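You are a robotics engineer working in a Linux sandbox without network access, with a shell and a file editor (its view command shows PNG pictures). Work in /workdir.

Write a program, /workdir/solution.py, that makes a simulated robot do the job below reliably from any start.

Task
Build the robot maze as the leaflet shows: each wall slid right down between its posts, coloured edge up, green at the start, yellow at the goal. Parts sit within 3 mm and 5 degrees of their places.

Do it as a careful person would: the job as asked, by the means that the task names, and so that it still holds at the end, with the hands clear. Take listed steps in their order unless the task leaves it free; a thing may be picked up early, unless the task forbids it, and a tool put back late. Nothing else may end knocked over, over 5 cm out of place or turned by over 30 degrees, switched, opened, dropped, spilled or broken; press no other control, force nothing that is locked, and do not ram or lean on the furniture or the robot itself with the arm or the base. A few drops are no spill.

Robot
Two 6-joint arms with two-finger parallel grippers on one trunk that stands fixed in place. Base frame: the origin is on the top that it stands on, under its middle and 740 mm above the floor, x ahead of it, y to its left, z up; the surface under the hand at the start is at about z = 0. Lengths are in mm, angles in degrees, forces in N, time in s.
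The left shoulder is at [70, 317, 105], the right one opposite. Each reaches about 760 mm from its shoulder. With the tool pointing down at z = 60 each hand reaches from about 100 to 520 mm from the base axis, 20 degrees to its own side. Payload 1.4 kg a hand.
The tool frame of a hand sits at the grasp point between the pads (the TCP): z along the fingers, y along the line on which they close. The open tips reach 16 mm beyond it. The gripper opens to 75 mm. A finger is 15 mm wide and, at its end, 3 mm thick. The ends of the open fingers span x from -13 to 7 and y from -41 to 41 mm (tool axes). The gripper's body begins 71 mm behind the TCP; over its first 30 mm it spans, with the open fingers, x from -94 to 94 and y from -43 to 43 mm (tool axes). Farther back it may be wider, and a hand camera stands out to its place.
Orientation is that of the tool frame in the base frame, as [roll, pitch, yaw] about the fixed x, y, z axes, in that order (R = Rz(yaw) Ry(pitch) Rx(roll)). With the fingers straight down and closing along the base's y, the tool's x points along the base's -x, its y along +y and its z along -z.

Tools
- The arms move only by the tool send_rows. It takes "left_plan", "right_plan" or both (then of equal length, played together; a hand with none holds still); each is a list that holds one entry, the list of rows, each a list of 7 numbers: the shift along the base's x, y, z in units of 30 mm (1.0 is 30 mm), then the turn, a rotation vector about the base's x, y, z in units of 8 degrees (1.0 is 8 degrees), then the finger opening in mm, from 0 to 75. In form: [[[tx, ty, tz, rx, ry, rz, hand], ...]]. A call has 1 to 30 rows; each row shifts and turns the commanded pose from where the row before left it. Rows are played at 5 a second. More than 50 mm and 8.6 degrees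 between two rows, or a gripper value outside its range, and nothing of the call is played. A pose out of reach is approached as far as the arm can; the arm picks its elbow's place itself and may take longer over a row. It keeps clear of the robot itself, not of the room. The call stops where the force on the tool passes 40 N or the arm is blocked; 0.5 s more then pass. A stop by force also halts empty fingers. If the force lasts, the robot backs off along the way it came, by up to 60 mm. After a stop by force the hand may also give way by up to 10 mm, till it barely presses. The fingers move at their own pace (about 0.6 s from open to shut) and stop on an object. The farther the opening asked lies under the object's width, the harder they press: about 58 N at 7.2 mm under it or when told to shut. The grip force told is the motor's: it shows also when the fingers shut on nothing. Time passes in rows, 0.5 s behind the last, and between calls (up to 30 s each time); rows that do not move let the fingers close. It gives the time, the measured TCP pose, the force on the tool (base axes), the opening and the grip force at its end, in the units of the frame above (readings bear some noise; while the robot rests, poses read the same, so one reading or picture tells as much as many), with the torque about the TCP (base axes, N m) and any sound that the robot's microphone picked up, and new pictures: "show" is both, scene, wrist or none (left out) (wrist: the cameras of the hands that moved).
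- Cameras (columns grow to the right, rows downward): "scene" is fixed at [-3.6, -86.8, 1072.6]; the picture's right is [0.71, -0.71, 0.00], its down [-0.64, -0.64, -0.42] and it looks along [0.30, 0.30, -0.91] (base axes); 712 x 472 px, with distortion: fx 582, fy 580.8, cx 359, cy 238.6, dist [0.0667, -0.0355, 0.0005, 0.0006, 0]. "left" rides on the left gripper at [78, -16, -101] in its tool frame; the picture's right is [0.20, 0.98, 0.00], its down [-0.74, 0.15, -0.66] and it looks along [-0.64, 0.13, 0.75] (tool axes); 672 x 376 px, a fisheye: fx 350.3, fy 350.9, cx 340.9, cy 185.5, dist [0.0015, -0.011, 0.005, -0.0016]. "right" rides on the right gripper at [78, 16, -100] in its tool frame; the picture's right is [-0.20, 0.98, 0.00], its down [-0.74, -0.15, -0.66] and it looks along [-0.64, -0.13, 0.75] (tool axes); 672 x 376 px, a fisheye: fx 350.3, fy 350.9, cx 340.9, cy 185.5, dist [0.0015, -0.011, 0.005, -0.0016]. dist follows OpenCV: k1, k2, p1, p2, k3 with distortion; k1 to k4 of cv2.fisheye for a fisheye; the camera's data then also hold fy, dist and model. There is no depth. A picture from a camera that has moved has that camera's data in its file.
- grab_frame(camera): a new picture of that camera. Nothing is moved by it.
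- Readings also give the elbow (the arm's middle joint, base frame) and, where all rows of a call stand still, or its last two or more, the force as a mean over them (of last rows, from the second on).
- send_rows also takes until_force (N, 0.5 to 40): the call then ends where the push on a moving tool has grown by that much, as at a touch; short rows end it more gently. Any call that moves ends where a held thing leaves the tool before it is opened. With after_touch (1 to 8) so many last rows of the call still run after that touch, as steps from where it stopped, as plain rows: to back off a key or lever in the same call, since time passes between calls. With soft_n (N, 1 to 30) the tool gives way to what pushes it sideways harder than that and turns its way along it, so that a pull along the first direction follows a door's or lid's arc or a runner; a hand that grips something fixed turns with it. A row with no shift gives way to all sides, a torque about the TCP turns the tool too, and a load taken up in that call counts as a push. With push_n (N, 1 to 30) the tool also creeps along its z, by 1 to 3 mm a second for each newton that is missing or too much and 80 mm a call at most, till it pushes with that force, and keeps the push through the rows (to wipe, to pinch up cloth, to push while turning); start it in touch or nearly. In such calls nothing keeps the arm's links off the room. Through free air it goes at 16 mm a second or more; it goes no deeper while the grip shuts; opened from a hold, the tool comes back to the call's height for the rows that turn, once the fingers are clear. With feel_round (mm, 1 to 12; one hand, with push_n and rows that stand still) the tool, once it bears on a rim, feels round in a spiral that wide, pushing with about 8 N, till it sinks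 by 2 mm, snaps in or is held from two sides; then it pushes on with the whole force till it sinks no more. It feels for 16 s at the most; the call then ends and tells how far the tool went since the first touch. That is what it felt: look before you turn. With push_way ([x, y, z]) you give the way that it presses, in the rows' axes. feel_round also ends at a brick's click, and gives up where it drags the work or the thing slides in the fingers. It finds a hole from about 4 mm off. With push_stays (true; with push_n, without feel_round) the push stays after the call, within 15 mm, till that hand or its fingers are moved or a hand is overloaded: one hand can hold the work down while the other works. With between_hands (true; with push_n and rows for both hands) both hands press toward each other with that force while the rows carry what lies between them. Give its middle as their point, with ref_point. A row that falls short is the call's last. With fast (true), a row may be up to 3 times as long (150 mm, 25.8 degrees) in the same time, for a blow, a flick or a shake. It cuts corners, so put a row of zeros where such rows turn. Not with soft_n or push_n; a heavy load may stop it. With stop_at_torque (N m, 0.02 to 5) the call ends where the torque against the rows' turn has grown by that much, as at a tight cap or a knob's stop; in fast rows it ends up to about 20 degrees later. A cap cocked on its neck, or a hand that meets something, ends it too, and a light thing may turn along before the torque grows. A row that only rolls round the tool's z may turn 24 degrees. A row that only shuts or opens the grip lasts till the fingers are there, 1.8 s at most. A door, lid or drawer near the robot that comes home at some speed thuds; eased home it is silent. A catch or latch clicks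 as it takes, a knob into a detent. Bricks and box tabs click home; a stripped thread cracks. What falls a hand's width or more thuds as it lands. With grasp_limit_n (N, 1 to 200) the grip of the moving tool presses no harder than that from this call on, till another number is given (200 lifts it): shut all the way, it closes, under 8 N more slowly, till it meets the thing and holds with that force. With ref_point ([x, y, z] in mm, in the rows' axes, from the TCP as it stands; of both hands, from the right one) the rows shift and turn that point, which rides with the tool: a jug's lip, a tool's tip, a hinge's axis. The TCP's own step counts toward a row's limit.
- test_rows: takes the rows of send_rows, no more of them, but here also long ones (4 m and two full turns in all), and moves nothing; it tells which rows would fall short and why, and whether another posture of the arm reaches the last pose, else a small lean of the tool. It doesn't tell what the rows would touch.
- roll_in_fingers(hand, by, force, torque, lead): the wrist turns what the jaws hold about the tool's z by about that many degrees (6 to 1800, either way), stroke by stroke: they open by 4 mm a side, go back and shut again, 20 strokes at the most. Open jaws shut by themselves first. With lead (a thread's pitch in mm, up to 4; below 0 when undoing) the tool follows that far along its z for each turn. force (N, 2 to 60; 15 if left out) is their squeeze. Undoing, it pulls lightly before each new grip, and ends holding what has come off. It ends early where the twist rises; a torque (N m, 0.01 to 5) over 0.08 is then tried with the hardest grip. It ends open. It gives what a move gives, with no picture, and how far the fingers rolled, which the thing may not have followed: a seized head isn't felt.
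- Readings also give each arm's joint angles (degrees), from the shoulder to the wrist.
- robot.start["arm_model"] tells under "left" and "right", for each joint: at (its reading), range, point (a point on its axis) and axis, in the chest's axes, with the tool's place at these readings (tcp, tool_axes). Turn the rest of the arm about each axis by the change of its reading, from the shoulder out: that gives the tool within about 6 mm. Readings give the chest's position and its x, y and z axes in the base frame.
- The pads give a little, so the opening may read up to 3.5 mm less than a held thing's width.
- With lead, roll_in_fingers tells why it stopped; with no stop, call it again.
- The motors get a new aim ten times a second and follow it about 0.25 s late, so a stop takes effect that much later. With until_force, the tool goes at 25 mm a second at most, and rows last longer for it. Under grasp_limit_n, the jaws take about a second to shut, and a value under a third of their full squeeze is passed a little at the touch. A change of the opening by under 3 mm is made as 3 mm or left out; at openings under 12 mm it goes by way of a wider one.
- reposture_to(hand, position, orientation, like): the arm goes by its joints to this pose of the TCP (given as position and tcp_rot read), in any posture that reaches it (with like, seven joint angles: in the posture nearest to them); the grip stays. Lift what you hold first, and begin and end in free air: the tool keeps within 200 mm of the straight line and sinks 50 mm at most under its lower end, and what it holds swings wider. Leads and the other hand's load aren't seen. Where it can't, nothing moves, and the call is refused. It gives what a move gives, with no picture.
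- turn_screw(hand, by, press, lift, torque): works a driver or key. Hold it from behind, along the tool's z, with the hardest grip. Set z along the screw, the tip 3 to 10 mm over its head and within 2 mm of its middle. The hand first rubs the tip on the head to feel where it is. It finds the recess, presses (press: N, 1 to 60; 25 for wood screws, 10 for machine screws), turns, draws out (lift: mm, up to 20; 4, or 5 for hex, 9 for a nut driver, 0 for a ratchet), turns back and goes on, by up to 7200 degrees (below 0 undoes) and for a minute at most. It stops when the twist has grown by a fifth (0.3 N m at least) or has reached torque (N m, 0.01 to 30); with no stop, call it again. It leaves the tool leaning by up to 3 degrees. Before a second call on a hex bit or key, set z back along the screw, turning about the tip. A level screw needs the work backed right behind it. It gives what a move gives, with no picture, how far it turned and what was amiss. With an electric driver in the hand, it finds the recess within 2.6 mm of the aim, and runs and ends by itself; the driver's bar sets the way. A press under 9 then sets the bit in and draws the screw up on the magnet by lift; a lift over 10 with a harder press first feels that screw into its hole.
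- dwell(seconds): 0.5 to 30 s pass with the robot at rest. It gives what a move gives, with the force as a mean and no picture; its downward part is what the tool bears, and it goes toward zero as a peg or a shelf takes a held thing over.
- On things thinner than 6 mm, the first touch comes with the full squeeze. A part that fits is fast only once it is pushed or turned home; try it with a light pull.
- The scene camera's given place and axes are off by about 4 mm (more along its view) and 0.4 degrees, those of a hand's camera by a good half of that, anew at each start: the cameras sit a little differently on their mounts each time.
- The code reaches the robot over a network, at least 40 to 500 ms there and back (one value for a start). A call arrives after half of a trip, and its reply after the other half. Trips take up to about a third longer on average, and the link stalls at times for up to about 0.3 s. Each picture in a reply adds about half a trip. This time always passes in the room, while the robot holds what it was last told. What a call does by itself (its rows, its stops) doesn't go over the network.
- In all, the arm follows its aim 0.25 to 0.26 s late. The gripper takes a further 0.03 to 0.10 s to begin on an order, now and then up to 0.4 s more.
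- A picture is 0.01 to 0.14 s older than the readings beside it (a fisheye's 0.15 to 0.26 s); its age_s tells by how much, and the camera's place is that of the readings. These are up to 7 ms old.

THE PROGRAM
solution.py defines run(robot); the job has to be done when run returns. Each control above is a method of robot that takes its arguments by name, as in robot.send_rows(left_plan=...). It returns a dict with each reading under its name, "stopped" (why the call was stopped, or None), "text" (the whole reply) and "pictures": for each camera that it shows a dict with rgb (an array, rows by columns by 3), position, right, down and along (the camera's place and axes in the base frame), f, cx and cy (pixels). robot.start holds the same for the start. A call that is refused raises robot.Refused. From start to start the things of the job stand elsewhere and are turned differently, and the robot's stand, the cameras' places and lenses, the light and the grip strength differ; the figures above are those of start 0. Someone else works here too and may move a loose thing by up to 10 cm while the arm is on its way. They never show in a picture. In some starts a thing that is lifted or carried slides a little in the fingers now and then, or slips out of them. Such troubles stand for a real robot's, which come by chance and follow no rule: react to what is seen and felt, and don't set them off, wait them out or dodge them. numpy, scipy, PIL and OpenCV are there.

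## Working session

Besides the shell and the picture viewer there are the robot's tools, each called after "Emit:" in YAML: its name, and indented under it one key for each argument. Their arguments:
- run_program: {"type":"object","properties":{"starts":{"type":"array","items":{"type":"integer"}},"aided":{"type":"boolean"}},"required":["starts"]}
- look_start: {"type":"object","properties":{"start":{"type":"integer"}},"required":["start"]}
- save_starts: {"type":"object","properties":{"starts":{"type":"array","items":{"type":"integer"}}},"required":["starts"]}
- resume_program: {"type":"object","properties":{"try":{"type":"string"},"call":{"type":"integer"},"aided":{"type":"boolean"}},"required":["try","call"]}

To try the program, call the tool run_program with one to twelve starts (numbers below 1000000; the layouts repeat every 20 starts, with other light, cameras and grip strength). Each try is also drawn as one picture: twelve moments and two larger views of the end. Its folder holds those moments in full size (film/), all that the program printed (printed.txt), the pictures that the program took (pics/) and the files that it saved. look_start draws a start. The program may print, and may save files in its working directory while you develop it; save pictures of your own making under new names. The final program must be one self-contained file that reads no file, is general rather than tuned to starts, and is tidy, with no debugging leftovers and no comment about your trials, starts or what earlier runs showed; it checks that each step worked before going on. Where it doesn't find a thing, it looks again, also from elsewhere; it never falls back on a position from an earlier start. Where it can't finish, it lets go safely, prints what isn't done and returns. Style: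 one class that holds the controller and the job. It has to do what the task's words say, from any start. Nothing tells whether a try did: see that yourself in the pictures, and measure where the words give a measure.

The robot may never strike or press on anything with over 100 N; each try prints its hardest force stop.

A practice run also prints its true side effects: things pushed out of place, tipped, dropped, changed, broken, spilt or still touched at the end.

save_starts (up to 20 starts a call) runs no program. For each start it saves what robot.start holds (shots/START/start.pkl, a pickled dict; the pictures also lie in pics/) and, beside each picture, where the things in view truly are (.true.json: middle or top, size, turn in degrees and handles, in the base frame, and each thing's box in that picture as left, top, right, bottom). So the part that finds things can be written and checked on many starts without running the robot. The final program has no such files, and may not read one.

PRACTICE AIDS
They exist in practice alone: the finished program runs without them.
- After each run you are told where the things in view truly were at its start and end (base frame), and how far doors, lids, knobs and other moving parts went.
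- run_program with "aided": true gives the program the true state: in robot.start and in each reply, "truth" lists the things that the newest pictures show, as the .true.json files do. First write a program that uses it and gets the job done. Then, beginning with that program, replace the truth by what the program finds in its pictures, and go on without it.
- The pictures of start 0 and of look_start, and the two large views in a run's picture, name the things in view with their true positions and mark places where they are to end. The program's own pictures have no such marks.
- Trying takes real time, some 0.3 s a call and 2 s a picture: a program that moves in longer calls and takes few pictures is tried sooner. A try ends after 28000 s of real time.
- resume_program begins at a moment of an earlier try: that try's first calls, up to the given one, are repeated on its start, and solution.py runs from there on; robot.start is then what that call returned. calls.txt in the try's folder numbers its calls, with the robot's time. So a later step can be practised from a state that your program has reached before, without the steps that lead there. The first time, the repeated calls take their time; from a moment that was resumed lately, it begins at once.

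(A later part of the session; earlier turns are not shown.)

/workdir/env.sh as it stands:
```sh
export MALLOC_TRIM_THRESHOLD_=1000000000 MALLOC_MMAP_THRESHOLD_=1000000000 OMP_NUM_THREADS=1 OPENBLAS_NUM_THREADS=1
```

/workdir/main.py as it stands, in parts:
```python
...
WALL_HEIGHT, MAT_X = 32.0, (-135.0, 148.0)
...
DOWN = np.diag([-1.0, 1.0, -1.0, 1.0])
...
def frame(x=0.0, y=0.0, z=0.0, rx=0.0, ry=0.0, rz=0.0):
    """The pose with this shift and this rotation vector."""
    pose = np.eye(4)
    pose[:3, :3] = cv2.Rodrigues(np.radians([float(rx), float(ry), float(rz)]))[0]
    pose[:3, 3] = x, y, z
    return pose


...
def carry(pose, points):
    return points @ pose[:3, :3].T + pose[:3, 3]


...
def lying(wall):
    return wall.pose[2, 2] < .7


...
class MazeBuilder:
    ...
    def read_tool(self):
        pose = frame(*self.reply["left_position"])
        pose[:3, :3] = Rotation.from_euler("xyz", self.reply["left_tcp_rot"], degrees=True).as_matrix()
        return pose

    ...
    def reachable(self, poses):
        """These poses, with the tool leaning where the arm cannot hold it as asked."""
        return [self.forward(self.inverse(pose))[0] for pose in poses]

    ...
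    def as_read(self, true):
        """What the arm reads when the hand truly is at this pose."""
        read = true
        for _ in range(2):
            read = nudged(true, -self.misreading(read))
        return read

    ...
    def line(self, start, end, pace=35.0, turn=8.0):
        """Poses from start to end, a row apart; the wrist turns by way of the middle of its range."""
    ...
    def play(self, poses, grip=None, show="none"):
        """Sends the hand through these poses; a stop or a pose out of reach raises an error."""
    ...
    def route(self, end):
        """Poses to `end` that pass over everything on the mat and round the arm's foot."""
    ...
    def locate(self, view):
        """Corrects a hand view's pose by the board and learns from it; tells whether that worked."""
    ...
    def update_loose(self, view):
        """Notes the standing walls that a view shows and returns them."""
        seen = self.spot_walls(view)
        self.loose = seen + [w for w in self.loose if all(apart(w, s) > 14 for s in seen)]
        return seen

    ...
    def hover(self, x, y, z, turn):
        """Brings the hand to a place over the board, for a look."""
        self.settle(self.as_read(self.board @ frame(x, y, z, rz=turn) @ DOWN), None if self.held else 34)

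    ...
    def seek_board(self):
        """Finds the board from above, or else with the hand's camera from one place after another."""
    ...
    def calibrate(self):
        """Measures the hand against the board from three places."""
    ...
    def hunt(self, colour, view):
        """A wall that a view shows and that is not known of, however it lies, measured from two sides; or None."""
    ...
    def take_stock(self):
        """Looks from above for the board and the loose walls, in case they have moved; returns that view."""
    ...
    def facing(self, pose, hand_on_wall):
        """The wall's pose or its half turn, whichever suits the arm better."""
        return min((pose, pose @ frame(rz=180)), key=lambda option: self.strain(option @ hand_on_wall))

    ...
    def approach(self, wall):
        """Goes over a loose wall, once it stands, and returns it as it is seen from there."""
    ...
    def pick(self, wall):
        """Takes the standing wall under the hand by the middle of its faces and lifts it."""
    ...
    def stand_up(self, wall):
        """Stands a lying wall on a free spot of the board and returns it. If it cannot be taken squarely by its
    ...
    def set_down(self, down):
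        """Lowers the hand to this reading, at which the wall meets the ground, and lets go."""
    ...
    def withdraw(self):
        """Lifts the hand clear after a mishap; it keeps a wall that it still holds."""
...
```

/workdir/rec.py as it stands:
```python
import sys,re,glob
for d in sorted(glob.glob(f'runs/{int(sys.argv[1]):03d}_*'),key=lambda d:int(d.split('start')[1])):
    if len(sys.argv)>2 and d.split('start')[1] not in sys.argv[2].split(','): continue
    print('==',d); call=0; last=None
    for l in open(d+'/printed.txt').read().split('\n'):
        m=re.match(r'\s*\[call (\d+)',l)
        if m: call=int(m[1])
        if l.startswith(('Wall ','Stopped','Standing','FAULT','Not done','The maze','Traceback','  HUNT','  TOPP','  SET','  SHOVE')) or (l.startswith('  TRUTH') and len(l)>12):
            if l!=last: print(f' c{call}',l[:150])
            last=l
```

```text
start 35: the program ran to its end; ended at 529 s after 207 calls; force stops 0; side effects: none; picture: runs/026_start35/film.png
truly, at the start (base frame, mm): red-topped wall middle [238.0, 506.0, 23.0], turned -90.0 degrees; red-topped wall middle [284.0, 54.0, 23.0], turned -90.0 degrees; red-topped wall middle [330.0, 506.0, 23.0], turned -90.0 degrees; red-topped wall middle [376.0, 54.0, 23.0], turned -90.0 degrees; yellow-topped wall middle [284.0, 506.0, 23.0], turned -90.0 degrees; green-topped wall middle [330.0, 54.0, 23.0], turned -90.0 degrees; red-topped wall middle [376.0, 506.0, 23.0], turned -90.0 degrees; red-topped wall middle [422.0, 506.0, 23.0], turned -90.0 degrees; red-topped wall middle [238.0, 54.0, 23.0], turned -90.0 degrees; red-topped wall middle [422.0, 54.0, 23.0], turned -90.0 degrees; red scrap tray middle [315.0, -185.0, 13.0], turned -90.0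 degrees; new servo middle [275.0, -470.0, 24.0], turned -82.0 degrees; leaflet middle [587.0, -450.0, 133.0], turned -90.0 degrees; burnt servo middle [405.0, -565.0, 24.0], turned -102.0 degrees; scanner head middle [284.0, -565.0, 19.0], turned -75.0 degrees
truly, at the end (base frame, mm): red-topped wall middle [285.0, 325.0, 28.0], turned -180.0 degrees; red-topped wall middle [285.0, 145.0, 28.0], turned 0.0 degrees; red-topped wall middle [375.0, 415.0, 28.0], turned -180.0 degrees; red-topped wall middle [375.0, 235.0, 28.0], turned 0.0 degrees; yellow-topped wall middle [420.0, 190.0, 28.0], turned 91.0 degrees; green-topped wall middle [285.0, 415.0, 28.0], turned 0.0 degrees; red-topped wall middle [420.0, 370.0, 28.0], turned -90.0 degrees; red-topped wall middle [420.0, 280.0, 28.0], turned 91.0 degrees; red-topped wall middle [240.0, 280.0, 28.0], turned -90.0 degrees; red-topped wall middle [240.0, 190.0, 28.0], turned -90.0 degrees; red scrap tray middle [315.0, -185.0, 13.0], turned -90.0 degrees; new servo middle [275.0, -470.0, 24.0], turned -82.0 degrees; leaflet middle [587.0, -450.0, 133.0], turned -90.0 degrees; burnt servo middle [405.0, -565.0, 24.0], turned -102.0 degrees; scanner head middle [284.0, -565.0, 19.0], turned -75.0 degrees
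                                                                                                                                                                                                                                                                                                                                                                                                                                                                                                                                                                                                                                                                                                                                                                                                                                                                                                                                                                                                                                                                                                                                                                                                                                                                                                                                                                                                                                                                                                                                                                                                                                                                                                                                                                                                                                                                                                                                                                                                                                                                                                                                                                                                                                                                                                                                                                                                                                                                                                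                                                                                   
real 359 cpu 43

start 36: the program ran to its end; ended at 925 s after 296 calls; force stops 0; side effects: none; picture: runs/026_start36/film.png
truly, at the start (base frame, mm): red-topped wall middle [238.0, 506.0, 23.0], turned -90.0 degrees; red-topped wall middle [284.0, 54.0, 23.0], turned -90.0 degrees; red-topped wall middle [330.0, 506.0, 23.0], turned -90.0 degrees; red-topped wall middle [376.0, 54.0, 23.0], turned -90.0 degrees; yellow-topped wall middle [284.0, 506.0, 23.0], turned -90.0 degrees; green-topped wall middle [330.0, 54.0, 23.0], turned -90.0 degrees; red-topped wall middle [376.0, 506.0, 23.0], turned -90.0 degrees; red-topped wall middle [422.0, 506.0, 23.0], turned -90.0 degrees; red-topped wall middle [238.0, 54.0, 23.0], turned -90.0 degrees; red-topped wall middle [406.0, 29.0, 23.0], turned 90.0 degrees; red scrap tray middle [315.0, -185.0, 13.0], turned -90.0 degrees; new servo middle [275.0, -470.0, 24.0], turned -82.0 degrees; leaflet middle [587.0, -450.0, 133.0], turned -90.0 degrees; burnt servo middle [405.0, -565.0, 24.0], turned -102.0 degrees; scanner head middle [284.0, -565.0, 19.0], turned -75.0 degrees
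truly, at the end (base frame, mm): red-topped wall middle [285.0, 325.0, 28.0], turned -180.0 degrees; red-topped wall middle [285.0, 145.0, 28.0], turned 0.0 degrees; red-topped wall middle [375.0, 415.0, 28.0], turned -180.0 degrees; red-topped wall middle [375.0, 235.0, 28.0], turned 0.0 degrees; yellow-topped wall middle [420.0, 190.0, 28.0], turned 91.0 degrees; green-topped wall middle [285.0, 415.0, 28.0], turned 1.0 degrees; red-topped wall middle [420.0, 370.0, 28.0], turned -90.0 degrees; red-topped wall middle [420.0, 280.0, 28.0], turned 90.0 degrees; red-topped wall middle [156.0, 328.0, 4.0], turned -83.0 degrees; red-topped wall middle [240.0, 280.0, 28.0], turned 91.0 degrees; red scrap tray middle [315.0, -185.0, 13.0], turned -90.0 degrees; new servo middle [275.0, -470.0, 24.0], turned -82.0 degrees; leaflet middle [587.0, -450.0, 133.0], turned -90.0 degrees; burnt servo middle [405.0, -565.0, 24.0], turned -102.0 degrees; scanner head middle [284.0, -565.0, 19.0], turned -75.0 degrees
                                                                                                                                                                                                                                                                                                                                                                                                                                                                                                                                                                                                                                                                                                                                                                                                                                                                                                                                                                                                                                                                                                                                                                                                                                                                                                                                                                                                                                  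                                                                                                                                                                                                                                                                                                                                                                                                                                                                                                                                                                                                                                                                                                                                                                                                                                                                                                                                                                                                                                                                                                                                                
real 597 cpu 119

start 37: the program ran to its end; ended at 876 s after 275 calls; force stops 0; side effects: none; picture: runs/026_start37/film.png
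truly, at the start (base frame, mm): red-topped wall middle [238.0, 506.0, 23.0], turned -90.0 degrees; red-topped wall middle [284.0, 54.0, 23.0], turned -90.0 degrees; red-topped wall middle [330.0, 506.0, 23.0], turned -90.0 degrees; red-topped wall middle [376.0, 54.0, 23.0], turned -90.0 degrees; yellow-topped wall middle [284.0, 506.0, 23.0], turned -90.0 degrees; green-topped wall middle [330.0, 54.0, 23.0], turned -90.0 degrees; red-topped wall middle [376.0, 506.0, 23.0], turned -90.0 degrees; red-topped wall middle [422.0, 506.0, 23.0], turned -90.0 degrees; red-topped wall middle [238.0, 54.0, 23.0], turned -90.0 degrees; red-topped wall middle [422.0, 54.0, 23.0], turned -90.0 degrees; red scrap tray middle [315.0, -185.0, 13.0], turned -90.0 degrees; new servo middle [275.0, -470.0, 24.0], turned -82.0 degrees; leaflet middle [587.0, -450.0, 133.0], turned -90.0 degrees; burnt servo middle [405.0, -565.0, 24.0], turned -102.0 degrees; scanner head middle [284.0, -565.0, 19.0], turned -75.0 degrees
truly, at the end (base frame, mm): red-topped wall middle [285.0, 325.0, 28.0], turned -180.0 degrees; red-topped wall middle [285.0, 145.0, 28.0], turned 0.0 degrees; red-topped wall middle [375.0, 415.0, 28.0], turned -180.0 degrees; red-topped wall middle [375.0, 235.0, 28.0], turned 0.0 degrees; yellow-topped wall middle [284.0, -107.0, 4.0], turned 11.0 degrees; green-topped wall middle [285.0, 415.0, 28.0], turned 0.0 degrees; red-topped wall middle [420.0, 370.0, 28.0], turned -90.0 degrees; red-topped wall middle [420.0, 280.0, 28.0], turned 90.0 degrees; red-topped wall middle [240.0, 280.0, 28.0], turned -90.0 degrees; red-topped wall middle [240.0, 190.0, 28.0], turned -90.0 degrees; red scrap tray middle [316.0, -187.0, 13.0], turned -91.0 degrees; new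 servo middle [275.0, -470.0, 24.0], turned -82.0 degrees; leaflet middle [587.0, -450.0, 133.0], turned -90.0 degrees; burnt servo middle [405.0, -565.0, 24.0], turned -102.0 degrees; scanner head middle [284.0, -565.0, 19.0], turned -75.0 degrees; leaflet middle [604.0, 352.0, 133.0], turned -89.0 degrees
                                                                                                                                                                                                                                                                                                                                                                                                                                                                                                                                                                                                                                                                                                                                                                                                                                                                                                                                                                                                                                                                                                                                                                                                                                                                                                                                                                                                                                                                                                                                                                                                                                                                                                                                                                                                                                                                                                                                                                                                                                                                                                                                                                           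                                                                                                                                                                                                                                                                                                                                                                                                        
real 520 cpu 86

start 38: the program ran to its end; ended at 510 s after 199 calls; force stops 0; side effects: none; picture: runs/026_start38/film.png
truly, at the start (base frame, mm): red-topped wall middle [238.0, 506.0, 23.0], turned -90.0 degrees; red-topped wall middle [284.0, 54.0, 23.0], turned -90.0 degrees; red-topped wall middle [330.0, 506.0, 23.0], turned -90.0 degrees; red-topped wall middle [376.0, 54.0, 23.0], turned -90.0 degrees; yellow-topped wall middle [284.0, 506.0, 23.0], turned -90.0 degrees; green-topped wall middle [330.0, 54.0, 23.0], turned -90.0 degrees; red-topped wall middle [376.0, 506.0, 23.0], turned -90.0 degrees; red-topped wall middle [422.0, 506.0, 23.0], turned -90.0 degrees; red-topped wall middle [238.0, 54.0, 23.0], turned -90.0 degrees; red-topped wall middle [422.0, 54.0, 23.0], turned -90.0 degrees; red scrap tray middle [315.0, -185.0, 13.0], turned -90.0 degrees; new servo middle [275.0, -470.0, 24.0], turned -82.0 degrees; leaflet middle [587.0, -450.0, 133.0], turned -90.0 degrees; burnt servo middle [405.0, -565.0, 24.0], turned -102.0 degrees; scanner head middle [284.0, -565.0, 19.0], turned -75.0 degrees
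truly, at the end (base frame, mm): red-topped wall middle [240.0, 280.0, 28.0], turned 90.0 degrees; red-topped wall middle [285.0, 145.0, 28.0], turned 0.0 degrees; red-topped wall middle [285.0, 325.0, 28.0], turned -180.0 degrees; red-topped wall middle [375.0, 235.0, 28.0], turned 0.0 degrees; yellow-topped wall middle [420.0, 190.0, 28.0], turned 90.0 degrees; green-topped wall middle [285.0, 415.0, 28.0], turned 0.0 degrees; red-topped wall middle [375.0, 415.0, 28.0], turned -180.0 degrees; red-topped wall middle [420.0, 370.0, 28.0], turned -89.0 degrees; red-topped wall middle [240.0, 190.0, 28.0], turned -90.0 degrees; red-topped wall middle [420.0, 280.0, 28.0], turned -90.0 degrees; red scrap tray middle [315.0, -185.0, 13.0], turned -90.0 degrees; new servo middle [275.0, -470.0, 24.0], turned -82.0 degrees; leaflet middle [587.0, -450.0, 133.0], turned -90.0 degrees; burnt servo middle [405.0, -565.0, 24.0], turned -102.0 degrees; scanner head middle [284.0, -565.0, 19.0], turned -75.0 degrees; leaflet middle [585.0, 322.0, 133.0], turned -91.0 degrees
                                                                                                                                                                                                                                                                                                                                                                                                                                                                                                                                                                                                                                                                                                                                                                                                                                                                                                                                                                                                                                                                                                                                                                                                                                                                                                                                                                    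                                                                                                                                                                                                                                                                                                                                                                                                                                                                                                                                                                                                                                                                                                                                                                                                                                                                                                                                                                                                                                                                                                                                                                                                               
real 342 cpu 43

start 39: the program ran to its end; ended at 1278 s after 336 calls; force stops 0; side effects: none; picture: runs/026_start39/film.png
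truly, at the start (base frame, mm): red-topped wall middle [238.0, 506.0, 23.0], turned -90.0 degrees; red-topped wall middle [284.0, 54.0, 23.0], turned -90.0 degrees; red-topped wall middle [330.0, 506.0, 23.0], turned -90.0 degrees; red-topped wall middle [376.0, 54.0, 23.0], turned -90.0 degrees; yellow-topped wall middle [284.0, 506.0, 23.0], turned -90.0 degrees; green-topped wall middle [330.0, 54.0, 23.0], turned -90.0 degrees; red-topped wall middle [376.0, 506.0, 23.0], turned -90.0 degrees; red-topped wall middle [422.0, 506.0, 23.0], turned -90.0 degrees; red-topped wall middle [238.0, 54.0, 23.0], turned -90.0 degrees; red-topped wall middle [422.0, 54.0, 23.0], turned -90.0 degrees; red scrap tray middle [315.0, -185.0, 13.0], turned -90.0 degrees; new servo middle [275.0, -470.0, 24.0], turned -82.0 degrees; leaflet middle [587.0, -450.0, 133.0], turned -90.0 degrees; burnt servo middle [405.0, -565.0, 24.0], turned -102.0 degrees; scanner head middle [284.0, -565.0, 19.0], turned -75.0 degrees
truly, at the end (base frame, mm): red-topped wall middle [285.0, 325.0, 28.0], turned -179.0 degrees; red-topped wall middle [391.0, -122.0, 4.0], turned -51.0 degrees; red-topped wall middle [375.0, 415.0, 28.0], turned -180.0 degrees; red-topped wall middle [375.0, 235.0, 28.0], turned 0.0 degrees; yellow-topped wall middle [420.0, 190.0, 28.0], turned 91.0 degrees; green-topped wall middle [285.0, 415.0, 28.0], turned 0.0 degrees; red-topped wall middle [420.0, 370.0, 28.0], turned -90.0 degrees; red-topped wall middle [420.0, 280.0, 28.0], turned 90.0 degrees; red-topped wall middle [285.0, 145.0, 28.0], turned 0.0 degrees; red-topped wall middle [240.0, 280.0, 28.0], turned -90.0 degrees; red scrap tray middle [315.0, -185.0, 13.0], turned -90.0 degrees; new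 servo middle [275.0, -470.0, 24.0], turned -82.0 degrees; leaflet middle [587.0, -450.0, 133.0], turned -90.0 degrees; burnt servo middle [405.0, -565.0, 24.0], turned -102.0 degrees; scanner head middle [284.0, -565.0, 19.0], turned -75.0 degrees; leaflet middle [594.0, 344.0, 133.0], turned -88.0 degrees
                                                                                                                                                                                                                                                                                                                                                                                                                                                                                                                                                                                                                                                                                                                                                                                                                                                                                                                                                                                                                                                                                                                                                                                                                                                                                                                                                                                                                                                                                                                                                                                                                                                                                                                                                                                                                                                                                                                                                                                                                                                                                                                                                                           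                                                                                                                                                                                                                                                                                                                                                                                                       
real 827 cpu 272
```

```bash
cd /workdir && source env.sh; python rec.py 026 | grep -v -E "TRUTH|HUNT .* None" | cut -c1-150 | head -150; diff main_v6a.py main.py | head -150
```

```text
== runs/026_start20
 c7   HUNT red left red [242.9 517.8  22.2] yaw 90 tilt 0 pitch -0
 c9   HUNT yellow left yellow [289.5 517.3  22.6] yaw 91 tilt 0 pitch -0
 c50 FAULT drop from row 2 of 15
 c51 Wall 3: the wall has left the fingers.
 c57   HUNT red scene red [407.1 498.4  15.8] yaw 90 tilt 68 pitch 1
 c59   HUNT red scene red [242.9 517.   23.5] yaw -90 tilt 0 pitch -0
 c74   SET DOWN [287. 207.  27. 124. 130.   1.]
 c77   TOPPLED 2.9
 c94   SET DOWN [ 287.  234.   27. -124. -130.   -1.]
 c175 FAULT drop from row 16 of 24
 c176 Wall 8: the wall has left the fingers.
 c182   HUNT red scene red [313.8 141.7  16.6] yaw -60 tilt 90 pitch -0
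 c196   SET DOWN [287. 210.  27. 124. 130.   1.]
 c198   TOPPLED 0.0
 c198 Wall 8: the wall has left the fingers.
 c265 Wall 10: no red wall was found that can be taken.
 c293 Wall 10: no red wall was found that can be taken.
 c296 Not done: the red wall at (-90, -90) of step 6.
== runs/026_start23
 c25 FAULT drop from row 14 of 30
 c27 Wall 2: the wall has left the fingers.
 c33   HUNT red scene red [364.  398.5  27.7] yaw -172 tilt 1 pitch -0
 c56 Wall 3: the fingers did not get down beside the wall.
 c63   HUNT red scene red [363.9 398.4  27.6] yaw -172 tilt 1 pitch -0
 c66 Wall 3: the fingers did not get down beside the wall.
 c73   HUNT red scene red [363.9 398.4  27.7] yaw 8 tilt 1 pitch 0
 c76 Wall 3: the fingers did not get down beside the wall.
 c83   HUNT red scene red [363.9 398.5  27.6] yaw -172 tilt 1 pitch -0
 c86 Wall 3: the fingers did not get down beside the wall.
 c93   HUNT red scene red [364.  398.5  27.6] yaw -172 tilt 1 pitch -0
 c95 Wall 3: another wall is in the way.
 c96 Wall 4: another wall is in the way.
 c180 FAULT drop from row 16 of 30
 c182 Wall 10: the wall has left the fingers.
 c188   HUNT red scene red [241.2 270.7  14.1] yaw -90 tilt 90 pitch 0
 c192   TOPPLED 2.7
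 c210   SET DOWN [237. 224.  30. 129. 123.   0.]
 c233 Wall 3: the fingers did not get down beside the wall.
 c240   HUNT red scene red [363.9 398.6  27.6] yaw 8 tilt 1 pitch 0
 c242 Wall 3: another wall is in the way.
 c244 Wall 4: another wall is in the way.
 c247 Not done: the red wall at (90, 90) of step 2; the red wall at (45, 135) of step 3.
== runs/026_start31
 c7   HUNT red left red [243.4 504.   22.5] yaw 89 tilt 0 pitch -0
 c9   HUNT yellow left yellow [290.  503.9  21.9] yaw 90 tilt 0 pitch -0
 c108 FAULT drop from row 6 of 24
 c109 Wall 7: the wall has left the fingers.
 c115   HUNT red scene red [365.8 120.9  17.5] yaw -110 tilt 90 pitch 0
 c128   SET DOWN [ 288.  226.   28. -128. -124.    0.]
 c130   TOPPLED 2.7
 c146   SET DOWN [ 288.  238.   28. -128. -125.    0.]
 c195 FAULT drop from row 11 of 18
 c196 Wall 10: the wall has left the fingers.
 c226 Wall 10: no red wall was found that can be taken.
 c252 Wall 10: no red wall was found that can be taken.
 c255 Not done: the red wall at (-90, -90) of step 6.
== runs/026_start32
 c23 FAULT drop from row 12 of 18
 c24 Wall 2: the wall has left the fingers.
 c30   HUNT red scene red [398.9 238.5  16.6] yaw -86 tilt 90 pitch 0
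 c45   SET DOWN [285. 221.  29. 125. 125.   2.]
 c47   TOPPLED 3.1
 c62   SET DOWN [285. 230.  30. 125. 125.   2.]
 c167 FAULT drop from row 16 of 30
 c169 Wall 9: the wall has left the fingers.
 c175   HUNT red scene red [284.6 373.8  18.4] yaw 167 tilt 90 pitch 1
 c188   SET DOWN [284. 208.  30. 125. 125.   2.]
 c190   TOPPLED 3.1
 c205   SET DOWN [285. 230.  30. 125. 125.   2.]
 c239 The maze is built.
== runs/026_start34
 c41 FAULT drop from row 5 of 16
 c42 Wall 3: the wall has left the fingers.
 c48   HUNT red scene red [324.1 492.8  19.9] yaw -85 tilt 90 pitch -0
 c51   TOPPLED 2.9
 c67   SET DOWN [ 237.  240.   26. -126. -125.   -0.]
 c146 FAULT drop from row 18 of 24
 c147 Wall 8: the wall has left the fingers.
 c153   HUNT red scene red [262.  109.5  11.8] yaw 174 tilt 99 pitch -1
 c169   SET DOWN [ 238.  202.   27. -126. -125.   -1.]
 c172   TOPPLED 3.1
 c189   SET DOWN [ 237.  240.   27. -126. -125.   -1.]
 c237 The maze is built.
== runs/026_start35
 c105 FAULT drop from row 20 of 24
 c106 Wall 7: the wall has left the fingers.
 c112   HUNT red scene red [372.5 244.4  25.8] yaw -180 tilt 0 pitch 0
 c133 FAULT drop from row 9 of 18
 c134 Wall 9: the wall has left the fingers.
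 c140   HUNT red scene red [241.  276.2  18.2] yaw -54 tilt 90 pitch -0
 c153   SET DOWN [284. 248.  29. 123. 129.   0.]
 c155   TOPPLED 3.2
 c170   SET DOWN [283. 229.  29. 123. 129.   0.]
 c207 The maze is built.
== runs/026_start36
 c86 FAULT drop from row 19 of 24
 c87 Wall 6: the wall has left the fingers.
 c93   HUNT red scene red [292.  287.6  14.6] yaw -25 tilt 90 pitch 0
 c108   SET DOWN [283. 203.  30. 126. 128.   0.]
 c110   TOPPLED 2.8
 c126   SET DOWN [283. 234.  31. 126. 128.   0.]
 c178 FAULT drop from row 14 of 18
 c179 Wall 9: the wall has left the fingers.
 c189 Wall 9: the wall is no longer where it was.
 c195   HUNT red scene red [160.8 270.5   4.3] yaw 101 tilt 90 pitch -0
 c198 Wall 9: the wall is no longer where it was.
 c204   HUNT red scene red [139.  322.2   3.3] yaw 97 tilt 90 pitch 0
 c207 Wall 9: stopped in row 1 (left hand): the arm was blocked (arm near the robot's body); the commanded pose is now the measured one.
 c213   HUNT red scene red [139.1 322.    3.6] yaw -83 tilt 90 pitch 0
 c217 Wall 9: a pose was out of reach.
 c223   HUNT red scene red [152.  317.3  12.4] yaw 97 tilt 0 pitch 0
 c242 Wall 10: the wall is no longer where it was.
 c252 Wall 10: the wall is no longer where it was.
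 c258   HUNT red scene red [139.  322.4   3.2] yaw 97 tilt 90 pitch 0
 c261 Wall 10: stopped in row 2 (left hand): the arm was blocked (arm near the robot's body); the commanded pose is now the measured one.
 c267   HUNT red scene red [139.1 321.9   4. ] yaw -83 tilt 90 pitch 0
 c278 Wall 10: no red wall was found that can be taken.
 c282   HUNT red scene red [139.  322.4   3.4] yaw -83 tilt 90 pitch -0
 c293 Wall 10: no red wall was found that can be taken.
 c296 Not done: the red wall at (-90, -90) of step 6.
== runs/026_start37
 c9 FAULT drop from row 8 of 30
 c11 Wall 1: the wall has left the fingers.
 c17   HUNT yellow scene yellow [298.2 443.2  17.2] yaw 22 tilt 81 pitch -4
 c34   SET DOWN [ 284.  259.   25. -127. -122.    2.]
 c37   TOPPLED 0.0
 c37 Wall 1: the wall has left the fingers.
 c55 Wall 1: the wall is no longer where it was.
 c61   HUNT red scene red [370.6 512.   24.5] yaw 90 tilt 0 pitch 0
 c65 Wall 1: the wall is no longer where it was.
 c72 Wall 1: the wall is no longer where it was.
 c79 Wall 1: the wall is no longer where it was.
 c190 FAULT drop from row 15 of 19
 c191 Wall 9: the wall has left the fingers.
 c197   HUNT red scene red [233.7 287.1  29.6] yaw -90 tilt 0 pitch -0
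 c220 Wall 1: the wall is no longer where it was.
 c230 Wall 1: the wall is no longer where it was.
 c240 Wall 1: the wall is no longer where it was.
 c250 Wall 1: the wall is no longer where it was.
 c260 Wall 1: the wall is no longer where it was.
 c270 Wall 1: the wall is no longer where it was.
 c275 Not done: the yellow wall at (90, -90) of step 2.
== runs/026_start38
 c9 FAULT drop from row 6 of 30
 c11 Wall 1: the wall has left the fingers.
 c17   HUNT yellow scene yellow [303.8 482.9  22.5] yaw 70 tilt 0 pitch -0
 c42 FAULT drop from row 3 of 30
 c44 Wall 2: the wall has left the fingers.
 c50   HUNT red scene red [428.3 515.4  24.2] yaw 90 tilt 0 pitch -0
6a7
> import re
8a10
> from itertools import product
104,105c106,107
< def wall_at(colour, pose, sure=False):
<     return SimpleNamespace(colour=colour, pose=pose, sure=sure)
---
> def wall_at(colour, pose):
>     return SimpleNamespace(colour=colour, pose=pose)
130a133,139
> def blocks(place, wall):
>     """Whether a loose wall is in the way of a wall that is to go into a place, or of the fingers on it."""
>     points = [(x, 0, z) for x in range(-36, 37, 4) for z in (-12, -4, 4)]
>     points += [(x, y, 6) for x in (-10, 0, 10) for y in (-12, 12)]
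>     return clearance(placed(wall.pose, wall_body(wall.colour)), carry(place.pose, np.array(points))) < 4
> 
> 
264c273,274
<         self.limits = np.array(model["range"])[JOINTS] + [2.5, -2.5]
---
>         self.ends = np.array(model["range"])[JOINTS]
>         self.limits = self.ends + [2.5, -2.5]
282a293
>         self.both_ends_seen = False
327a339,341
>     def shortfall(self, pose):
>         return norm(offset(self.reachable([pose])[0], pose))
> 
330,331c344
<         joints = self.inverse(pose)
<         return abs(joints[5]) + 10 * norm(offset(self.forward(joints)[0], pose))
---
>         return abs(self.inverse(pose)[5]) + 10 * self.shortfall(pose)
400c413
<                 self.aim = self.read_tool()
---
>                 self.aim = self.halted_aim()
402a416,423
>     def halted_aim(self):
>         """Where the command stands after a stop: at the reading, but for joints that are told to be at their ends."""
>         joints = self.inverse(self.read_tool())
>         before = self.forward(joints)[0]
>         for i in (int(number) - 1 for number in re.findall(r"joint ([1-6]) at its end", self.reply["text"])):
>             joints[i] = self.ends[i, np.abs(self.ends[i] - joints[i]).argmin()]
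>         return nudged(self.read_tool(), offset(self.forward(joints)[0], before))
> 
408a430,434
>     def within(self, pose, near, far=np.inf):
>         """The pose, shifted to lie between these distances from the arm's foot."""
>         out = pose[:2, 3] - self.pivots[0, :2]
>         return frame(*out * (np.clip(norm(out), near, far) / norm(out) - 1)) @ pose
> 
410c436
<         """Poses to `end` that pass over everything on the mat."""
---
>         """Poses to `end` that pass over everything on the mat and round the arm's foot."""
414c440,441
<         poses = self.line(self.aim, ups[0], 20) + self.line(*ups) + self.line(ups[1], end, 20)
---
>         across = [self.within(pose, 135) for pose in [ups[0], *self.line(*ups)]]
>         poses = self.line(self.aim, ups[0], 20) + across + self.line(ups[1], end, 20)
648c675,676
<         """The walls that stand in full sight off their places."""
---
>         """The walls that stand in full sight off their places. Red, green or yellow bars behind the board are left
>         out, as the leaflet there has such drawings."""
656c684,685
<                 if not (55 < cap.length < 100 and cap.width < 24 and norm(cap.middle - self.board[:3, 3]) < 450):
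---
>                 x, y, _ = carry(inv(self.board), cap.middle)
>                 if not (55 < cap.length < 100 and cap.width < 24 and np.hypot(x, y) < 450):
659c688
<                 if any(norm(np.cross(top, sight)) < 13 * norm(sight) for top in others):
---
>                 if x > (200 if abs(y) > 200 else 120) or any(norm(np.cross(top, sight)) < 13 * norm(sight) for top in others):
670,671c699
<         """Notes the walls that a view shows and returns them. One behind the board may be a drawing on the leaflet,
<         so it is not sure until it shows at the same place from two sides."""
---
>         """Notes the standing walls that a view shows and returns them."""
673,676d700
<         for wall in seen:
<             wall.eye = view.pose[:3, 3]
<             wall.sure = ((inv(self.board) @ wall.pose)[0, 3] < 120
<                          or any(w.sure or norm(w.eye - wall.eye) > 80 for w in self.loose if apart(w, wall) < 14))
698c722
<             if fit.count >= 50 and fit.share > share:
---
>             if fit.count >= 30 and fit.share > share:
724,725c748,749
<         wall.sure = wall.sure and norm(shift, axis=1).max(initial=0) < 1.5
<         if best.share < .8 or not (best.whole or wall.sure):
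---
>         self.both_ends_seen = self.both_ends_seen and norm(shift, axis=1).max(initial=0) < 1.5
>         if best.share < .8 or not (best.whole or self.both_ends_seen):
737c761
<         wall.sure = wall.sure or best.whole
---
>         self.both_ends_seen = self.both_ends_seen or best.whole
753c777
<             layers.append(worth * np.where(shows, 1 - .9 * explained, -1))
---
>             layers.append(worth * np.where(shows, 1.0 - explained, -1))
777a802,814
>     def misfit(self, poses):
>         """How far walls at these poses would be sunk into the table, or hang over all that could bear them."""
>         poses = inv(self.board) @ poses
>         walls = (placed(inv(self.board) @ w.pose, wall_body(w.colour)) for w in [*self.loose, *self.built.values()])
>         things = joined([self.board_shape, self.racks_shape, *walls]).corners
>         low, high = things.min(1), things.max(1)
>         middle = poses[:, None, :2, 3]
>         near = ((middle > low[:, :2] - 42) & (middle < high[:, :2] + 42)).all(-1)
>         support = np.where(near, high[:, 2], -BOARD_TOP).max(1)
>         lowest = poses[:, 2, 3] - np.abs(poses[:, 2, :3]) @ [38.3, 4, 16]
>         borne_at = np.where(poses[:, 2, 2] > .95, lowest, poses[:, 2, 3] - 4)
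>         return np.maximum(0, -BOARD_TOP - lowest) + np.maximum(0, borne_at - support - 2)
> 
784d820
<         corners = wall_body(colour).corners.reshape(-1, 3)
790,791c826
<             lowest = (poses[:, 2, :3] @ corners.T + poses[:, 2, 3:]).min(1)
<             score -= .03 * np.abs(lowest - np.clip(lowest, 0, 20 if near is None else 46))
---
>             score -= .02 * self.misfit(poses)
803c838
<         return best[0] if score.max() > .08 else None
---
>         return best[0] if score.max() > .03 else None
846c881
<             self.settle(self.as_read(hand), None if self.held else 60)
---
>             self.settle(self.as_read(self.within(hand, 160, 370)), None if self.held else 60)
852,857c887,892
<         free = wall_at(colour, pose, sure=True)
<         level = wall_at(colour, levelled(free), sure=True)
<         as_level, as_free = (np.mean([self.refit(view, wall) for view in views]) for wall in (level, free))
<         if max(as_level, as_free) < .75:
<             return None
<         return level if as_level > as_free - .04 else free
---
>         level = levelled(wall_at(colour, pose))
>         mirrored = level @ frame(z=26, rx=180)
>         walls = [wall_at(colour, p) for p in (level, mirrored, pose)]
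>         shares = np.array([np.mean([self.refit(view, wall) for view in views]) for wall in walls])
>         shares -= .02 * np.maximum(0, self.misfit(np.array([w.pose for w in walls])) - 3) + [0, .02, .04]
>         return walls[shares.argmax()] if shares.max() > .72 else None
861c896
<         known = [*self.built.values(), *(w for w in self.loose if w.sure), *filter(None, [self.held])]
---
```

```bash
cd /workdir && cat > tmp/gen.py <<'E'
import sys
roll, pitch = float(sys.argv[1]), float(sys.argv[2])
open('solution.py','w').write(f'''
import numpy as np
from scipy.spatial.transform import Rotation as R
def run(robot):
    rot = R.from_euler('xyz', robot.start['left_tcp_rot'], degrees=True).as_matrix()
    def show(r):
        rot = R.from_euler('xyz', r['left_tcp_rot'], degrees=True).as_matrix()
        print(r['time'], r['left_opening'], r['left_tcp_rot'], [(t['centre'], np.round(rot.T @ (np.array(t['centre']) - r['left_position'])), t['yaw'], t['tilt']) for t in r.get('truth', []) if 'wall' in t['name'] and t['tilt'] > 3])
    show(robot.start)
    up = np.sign(rot[2, 1])
    turn = rot[:, 2] * {roll} * up + rot[:, 0] * {pitch} * up
    show(robot.send_rows(left_plan=[[[0, 0, 0, *(turn / 16), 0]] * 2 + [[0] * 7] * 3], show='wrist'))
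    show(robot.send_rows(left_plan=[[[0, 0, 0, 0, 0, 0, 37]] * 4], show='wrist'))
    show(robot.send_rows(left_plan=[[[0, 0, 0, 0, 0, 0, 0]] * 4], show='wrist'))
''')
E
python tmp/gen.py 7 0
```

```text
(no output)
```

Emit:
resume_program:
  try: "024_start20"
  call: 160
  aided: true

```text
start 20: the program ran to its end; ended at 460 s after 3 calls; force stops 0; side effects: maze wall is still touched; picture: runs/027_start20/film.png
truly, at the start (base frame, mm): red-topped wall middle [238.0, 506.0, 23.0], turned -90.0 degrees; red-topped wall middle [284.0, 54.0, 23.0], turned -90.0 degrees; red-topped wall middle [330.0, 506.0, 23.0], turned -90.0 degrees; red-topped wall middle [376.0, 54.0, 23.0], turned -90.0 degrees; yellow-topped wall middle [284.0, 506.0, 23.0], turned -90.0 degrees; green-topped wall middle [330.0, 54.0, 23.0], turned -90.0 degrees; red-topped wall middle [395.0, 473.0, 23.0], turned 98.0 degrees; red-topped wall middle [422.0, 506.0, 23.0], turned -90.0 degrees; red-topped wall middle [238.0, 54.0, 23.0], turned -90.0 degrees; red-topped wall middle [422.0, 54.0, 23.0], turned -90.0 degrees; red scrap tray middle [315.0, -185.0, 13.0], turned -90.0 degrees; new servo middle [275.0, -470.0, 24.0], turned -82.0 degrees; leaflet middle [587.0, -450.0, 133.0], turned -90.0 degrees; burnt servo middle [405.0, -565.0, 24.0], turned -102.0 degrees; scanner head middle [284.0, -565.0, 19.0], turned -75.0 degrees
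truly, at the end (base frame, mm): red-topped wall middle [320.0, -43.0, 290.0], turned -148.0 degrees; red-topped wall middle [284.0, 54.0, 23.0], turned -90.0 degrees; red-topped wall middle [375.0, 415.0, 28.0], turned -179.0 degrees; red-topped wall middle [376.0, 54.0, 23.0], turned -90.0 degrees; yellow-topped wall middle [420.0, 190.0, 28.0], turned -90.0 degrees; green-topped wall middle [286.0, 415.0, 28.0], turned 0.0 degrees; red-topped wall middle [420.0, 370.0, 28.0], turned 90.0 degrees; red-topped wall middle [420.0, 280.0, 28.0], turned 91.0 degrees; red-topped wall middle [238.0, 54.0, 23.0], turned -90.0 degrees; red-topped wall middle [422.0, 54.0, 23.0], turned -90.0 degrees; red scrap tray middle [315.0, -185.0, 13.0], turned -90.0 degrees; new servo middle [275.0, -470.0, 24.0], turned -82.0 degrees; leaflet middle [587.0, -450.0, 133.0], turned -90.0 degrees; burnt servo middle [405.0, -565.0, 24.0], turned -102.0 degrees; scanner head middle [284.0, -565.0, 19.0], turned -75.0 degrees
455.1 31.0 [-62.9, 0.3, -145.3] [([347.0, -89.0, 317.0], array([ 7.,  8., 10.]), -144.0, 26)]
456.7 31.0 [-62.8, -5.8, -148.4] [([347.0, -89.0, 317.0], array([ 6.,  9., 10.]), -147.0, 26)]
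458.4 36.8 [-62.7, -5.8, -148.4] [([323.0, -50.0, 275.0], array([  1.,  24., -50.]), -148.0, 120)]
460.0 2.6 [-62.6, -6.1, -148.5] [([320.0, -43.0, 290.0], array([  2.,   8., -50.]), -148.0, 118)]
```

```bash
cd /workdir && python tmp/gen.py -4 0
```

```text
(no output)
```

Emit:
resume_program:
  try: "024_start20"
  call: 160
  aided: true

```text
start 20: the program ran to its end; ended at 460 s after 3 calls; force stops 0; side effects: none; picture: runs/028_start20/film.png
truly, at the start (base frame, mm): red-topped wall middle [238.0, 506.0, 23.0], turned -90.0 degrees; red-topped wall middle [284.0, 54.0, 23.0], turned -90.0 degrees; red-topped wall middle [330.0, 506.0, 23.0], turned -90.0 degrees; red-topped wall middle [376.0, 54.0, 23.0], turned -90.0 degrees; yellow-topped wall middle [284.0, 506.0, 23.0], turned -90.0 degrees; green-topped wall middle [330.0, 54.0, 23.0], turned -90.0 degrees; red-topped wall middle [395.0, 473.0, 23.0], turned 98.0 degrees; red-topped wall middle [422.0, 506.0, 23.0], turned -90.0 degrees; red-topped wall middle [238.0, 54.0, 23.0], turned -90.0 degrees; red-topped wall middle [422.0, 54.0, 23.0], turned -90.0 degrees; red scrap tray middle [315.0, -185.0, 13.0], turned -90.0 degrees; new servo middle [275.0, -470.0, 24.0], turned -82.0 degrees; leaflet middle [587.0, -450.0, 133.0], turned -90.0 degrees; burnt servo middle [405.0, -565.0, 24.0], turned -102.0 degrees; scanner head middle [284.0, -565.0, 19.0], turned -75.0 degrees
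truly, at the end (base frame, mm): red-topped wall middle [341.0, -80.0, 4.0], turned -42.0 degrees; red-topped wall middle [284.0, 54.0, 23.0], turned -90.0 degrees; red-topped wall middle [375.0, 415.0, 28.0], turned -179.0 degrees; red-topped wall middle [376.0, 54.0, 23.0], turned -90.0 degrees; yellow-topped wall middle [420.0, 190.0, 28.0], turned -90.0 degrees; green-topped wall middle [286.0, 415.0, 28.0], turned 0.0 degrees; red-topped wall middle [420.0, 370.0, 28.0], turned 90.0 degrees; red-topped wall middle [420.0, 280.0, 28.0], turned 91.0 degrees; red-topped wall middle [238.0, 54.0, 23.0], turned -90.0 degrees; red-topped wall middle [422.0, 54.0, 23.0], turned -90.0 degrees; red scrap tray middle [315.0, -188.0, 13.0], turned -90.0 degrees; new servo middle [275.0, -470.0, 24.0], turned -82.0 degrees; leaflet middle [587.0, -450.0, 133.0], turned -90.0 degrees; burnt servo middle [405.0, -565.0, 24.0], turned -102.0 degrees; scanner head middle [284.0, -565.0, 19.0], turned -75.0 degrees
455.1 31.0 [-62.9, 0.3, -145.3] [([347.0, -89.0, 317.0], array([ 7.,  8., 10.]), -144.0, 26)]
456.7 31.0 [-62.8, 3.4, -143.7] [([348.0, -90.0, 314.0], array([ 7.,  9., 10.]), -143.0, 27)]
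458.4 36.8 [-62.7, 3.4, -143.7] [([341.0, -80.0, 4.0], array([  26.,  278., -143.]), -42.0, 90)]
460.0 0.0 [-62.7, 3.4, -143.7] [([341.0, -80.0, 4.0], array([  25.,  278., -143.]), -42.0, 90)]
```

```bash
cd /workdir && cat > exp4.py <<'E'

# ---- experiment: how far to cant the fingers when a wall is tipped over
_V = dict(cant=0)
def _topple(self, side):
    outward = frame(*self.pivots[1][:2], rz=-55)
    start = outward @ frame(300, 0, 130, rz=-90 * side) @ DOWN
    end = outward @ frame(480, 0, 325, ry=-118) @ frame(rz=-90 * side) @ DOWN @ frame(rz=_V['cant'] * side)
    arc = self.reachable(self.line(start, end))
    self.play(self.route(start) + arc + arc[-1:] * 2)
    def t():
        tool = self.read_tool()
        return [np.round(carry(inv(tool), np.array(w['centre']))).tolist() + [w['tilt']] for w in self.reply.get('truth', []) if 'wall' in w['name'] and w['centre'][2] > 200]
    before, o = t(), self.reply['left_opening']
    self.play([self.aim] * 4, WALL_HEIGHT + 5)
    after = t()
    self.play([self.aim] * 4, 0)
    print('TOP', _V['cant'], int(side), 'xup', round(np.degrees(np.arcsin(self.read_tool()[2, 0]))), o, self.reply['left_opening'], before, after)
    self.play(arc[::-1] + [start])
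MazeBuilder.topple = _topple
def run(robot):
    s = MazeBuilder(robot)
    s.seek_board(); s.update_loose(s.view('scene')); s.calibrate()
    rng = np.random.default_rng(int(robot.start['pictures']['scene']['rgb'].sum() % 99731))
    wall = None
    for cant in rng.permutation(_CANTS):
        _V['cant'] = float(cant)
        try:
            if wall is None:
                wall = min(s.loose, key=lambda w: norm(w.pose[:2, 3] - [330, 400]))
            s.pick(s.approach(wall))
            colour, way = s.held.colour, rng.choice([-1, 1])
            pose = s.facing(s.board @ frame(-45 - 16 * way, -45, 3) @ frame(ry=22 * way) @ frame(z=16, rz=90), inv(s.held.pose))
            s.set_down(s.as_read(pose @ inv(s.held.pose)))
            s.hover(-90, -45, 110, 0)
            view = s.view('left'); s.locate(view)
            wall = s.hunt(colour, view)
            s.loose.append(wall)
            if lying(wall):
                wall = s.stand_up(wall)
            else:
                print('stood')
        except Exception as e:
            print('X', e); wall = None
            s.withdraw(); s.loose = [w for w in s.loose if w is not None and abs((inv(s.board) @ w.pose)[1, 3]) > 170]
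_CANTS = [-4, 0, 4, 8, 12, 16, 6, 10]
E
cat main.py exp4.py > solution.py
```

```text
(no output)
```

Emit:
run_program:
  starts: [20,37]
  aided: true

```text
start 20: the program ran to its end; ended at 506 s after 173 calls; force stops 1, the hardest at 41 N; side effects: none; picture: runs/029_start20/film.png
truly, at the start (base frame, mm): red-topped wall middle [238.0, 506.0, 23.0], turned -90.0 degrees; red-topped wall middle [284.0, 54.0, 23.0], turned -90.0 degrees; red-topped wall middle [330.0, 506.0, 23.0], turned -90.0 degrees; red-topped wall middle [376.0, 54.0, 23.0], turned -90.0 degrees; yellow-topped wall middle [284.0, 506.0, 23.0], turned -90.0 degrees; green-topped wall middle [330.0, 54.0, 23.0], turned -90.0 degrees; red-topped wall middle [395.0, 473.0, 23.0], turned 98.0 degrees; red-topped wall middle [422.0, 506.0, 23.0], turned -90.0 degrees; red-topped wall middle [238.0, 54.0, 23.0], turned -90.0 degrees; red-topped wall middle [422.0, 54.0, 23.0], turned -90.0 degrees; red scrap tray middle [315.0, -185.0, 13.0], turned -90.0 degrees; new servo middle [275.0, -470.0, 24.0], turned -82.0 degrees; leaflet middle [587.0, -450.0, 133.0], turned -90.0 degrees; burnt servo middle [405.0, -565.0, 24.0], turned -102.0 degrees; scanner head middle [284.0, -565.0, 19.0], turned -75.0 degrees
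truly, at the end (base frame, mm): red-topped wall middle [262.0, 244.0, 40.0], turned 90.0 degrees; red-topped wall middle [284.0, 54.0, 23.0], turned -90.0 degrees; red-topped wall middle [262.0, 232.0, 24.0], turned 86.0 degrees; red-topped wall middle [376.0, 54.0, 23.0], turned -90.0 degrees; green-topped wall middle [292.0, 235.0, 26.0], turned -90.0 degrees; red-topped wall middle [263.0, 220.0, 16.0], turned -94.0 degrees; red-topped wall middle [255.0, 240.0, 48.0], turned 90.0 degrees; red-topped wall middle [238.0, 54.0, 23.0], turned -90.0 degrees; red-topped wall middle [422.0, 54.0, 23.0], turned -90.0 degrees; red scrap tray middle [315.0, -185.0, 13.0], turned -90.0 degrees; new servo middle [275.0, -470.0, 24.0], turned -82.0 degrees; leaflet middle [587.0, -450.0, 133.0], turned -90.0 degrees; burnt servo middle [405.0, -565.0, 24.0], turned -102.0 degrees; scanner head middle [284.0, -565.0, 19.0], turned -75.0 degrees; leaflet middle [593.0, 286.0, 133.0], turned -93.0 degrees
TOP 16.0 1 xup 14 31.0 2.9 [[-4.0, -1.0, 12.0, 32]] [[-26.0, -20.0, -47.0, 118]]
X the wall is no longer where it was
TOP 6.0 1 xup 4 31.0 2.9 [[-2.0, -3.0, 11.0, 27]] [[-10.0, -20.0, -48.0, 119]]
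X the fingers did not get down beside the wall
X the wall is no longer where it was
X the wall is no longer where it was
X stopped in row 1 (left hand): the force on the tool passed its limit at 41 N (the readings are from after the stop); the commanded pose is now the measured one
X 'NoneType' object has no attribute 'pose'

start 37: the program ran to its end; ended at 817 s after 270 calls; force stops 0; side effects: none; picture: runs/029_start37/film.png
truly, at the start (base frame, mm): red-topped wall middle [238.0, 506.0, 23.0], turned -90.0 degrees; red-topped wall middle [284.0, 54.0, 23.0], turned -90.0 degrees; red-topped wall middle [330.0, 506.0, 23.0], turned -90.0 degrees; red-topped wall middle [376.0, 54.0, 23.0], turned -90.0 degrees; yellow-topped wall middle [284.0, 506.0, 23.0], turned -90.0 degrees; green-topped wall middle [330.0, 54.0, 23.0], turned -90.0 degrees; red-topped wall middle [376.0, 506.0, 23.0], turned -90.0 degrees; red-topped wall middle [422.0, 506.0, 23.0], turned -90.0 degrees; red-topped wall middle [238.0, 54.0, 23.0], turned -90.0 degrees; red-topped wall middle [422.0, 54.0, 23.0], turned -90.0 degrees; red scrap tray middle [315.0, -185.0, 13.0], turned -90.0 degrees; new servo middle [275.0, -470.0, 24.0], turned -82.0 degrees; leaflet middle [587.0, -450.0, 133.0], turned -90.0 degrees; burnt servo middle [405.0, -565.0, 24.0], turned -102.0 degrees; scanner head middle [284.0, -565.0, 19.0], turned -75.0 degrees
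truly, at the end (base frame, mm): red-topped wall middle [284.0, 54.0, 23.0], turned -90.0 degrees; red-topped wall middle [266.0, -42.0, 5.0], turned 45.0 degrees; red-topped wall middle [376.0, 54.0, 23.0], turned -90.0 degrees; yellow-topped wall middle [284.0, 506.0, 23.0], turned -90.0 degrees; green-topped wall middle [330.0, 54.0, 23.0], turned -90.0 degrees; red-topped wall middle [285.0, 247.0, 28.0], turned -88.0 degrees; red-topped wall middle [422.0, 506.0, 23.0], turned -90.0 degrees; red-topped wall middle [238.0, 54.0, 23.0], turned -90.0 degrees; red-topped wall middle [422.0, 54.0, 23.0], turned -90.0 degrees; red scrap tray middle [315.0, -185.0, 13.0], turned -90.0 degrees; new servo middle [275.0, -470.0, 24.0], turned -82.0 degrees; leaflet middle [587.0, -450.0, 133.0], turned -90.0 degrees; burnt servo middle [405.0, -565.0, 24.0], turned -102.0 degrees; scanner head middle [284.0, -565.0, 19.0], turned -75.0 degrees; leaflet middle [604.0, 352.0, 133.0], turned -89.0 degrees
TOP 10.0 1 xup 8 31.0 2.6 [[-6.0, 21.0, 3.0, 31]] [[-14.0, 1.0, -55.0, 124]]
stood
TOP -4.0 -1 xup -4 31.0 0.0 [[17.0, -23.0, 3.0, 31]] []
X the wall has left the fingers
stood
stood
TOP 6.0 1 xup 4 31.0 3.3 [[-8.0, 20.0, 3.0, 31]] [[-11.0, -0.0, -56.0, 124]]
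TOP 8.0 1 xup 6 31.0 3.0 [[-7.0, 22.0, 3.0, 31]] [[-13.0, 1.0, -55.0, 124]]
TOP 0.0 -1 xup 0 31.0 3.0 [[18.0, -23.0, 3.0, 31]] [[23.0, -0.0, -56.0, 124]]
```

```bash
cd /workdir && python - <<'E'
s=open('exp4.py').read()
s=s.replace('22 * way','27 * way').replace("wall = min(s.loose, key=lambda w: norm(w.pose[:2, 3] - [330, 400]))","wall = min(s.loose, key=lambda w: norm(w.pose[:2, 3] - [300, 260]))")
s=s.replace("s.withdraw(); s.loose = [w for w in s.loose if w is not None and abs((inv(s.board) @ w.pose)[1, 3]) > 170]","s.withdraw(); s.loose = [w for w in s.loose if w is not None]; s.take_stock(); s.loose = [w for w in s.loose if abs((inv(s.board) @ w.pose)[1, 3]) < 270]")
s=s.replace("_CANTS = [-4, 0, 4, 8, 12, 16, 6, 10]","_CANTS = [4, 4, 8, 8, 8, 8, 8, 12, 12]")
s=s.replace("    s = MazeBuilder(robot)\n","    s = MazeBuilder(robot)\n")
s+="""
_r = run
def run(robot):
    try: _r(robot)
    finally: print(' ' * 2600)
"""
open('exp4.py','w').write(s)
E
cat main.py exp4.py > solution.py
```

```text
(no output)
```

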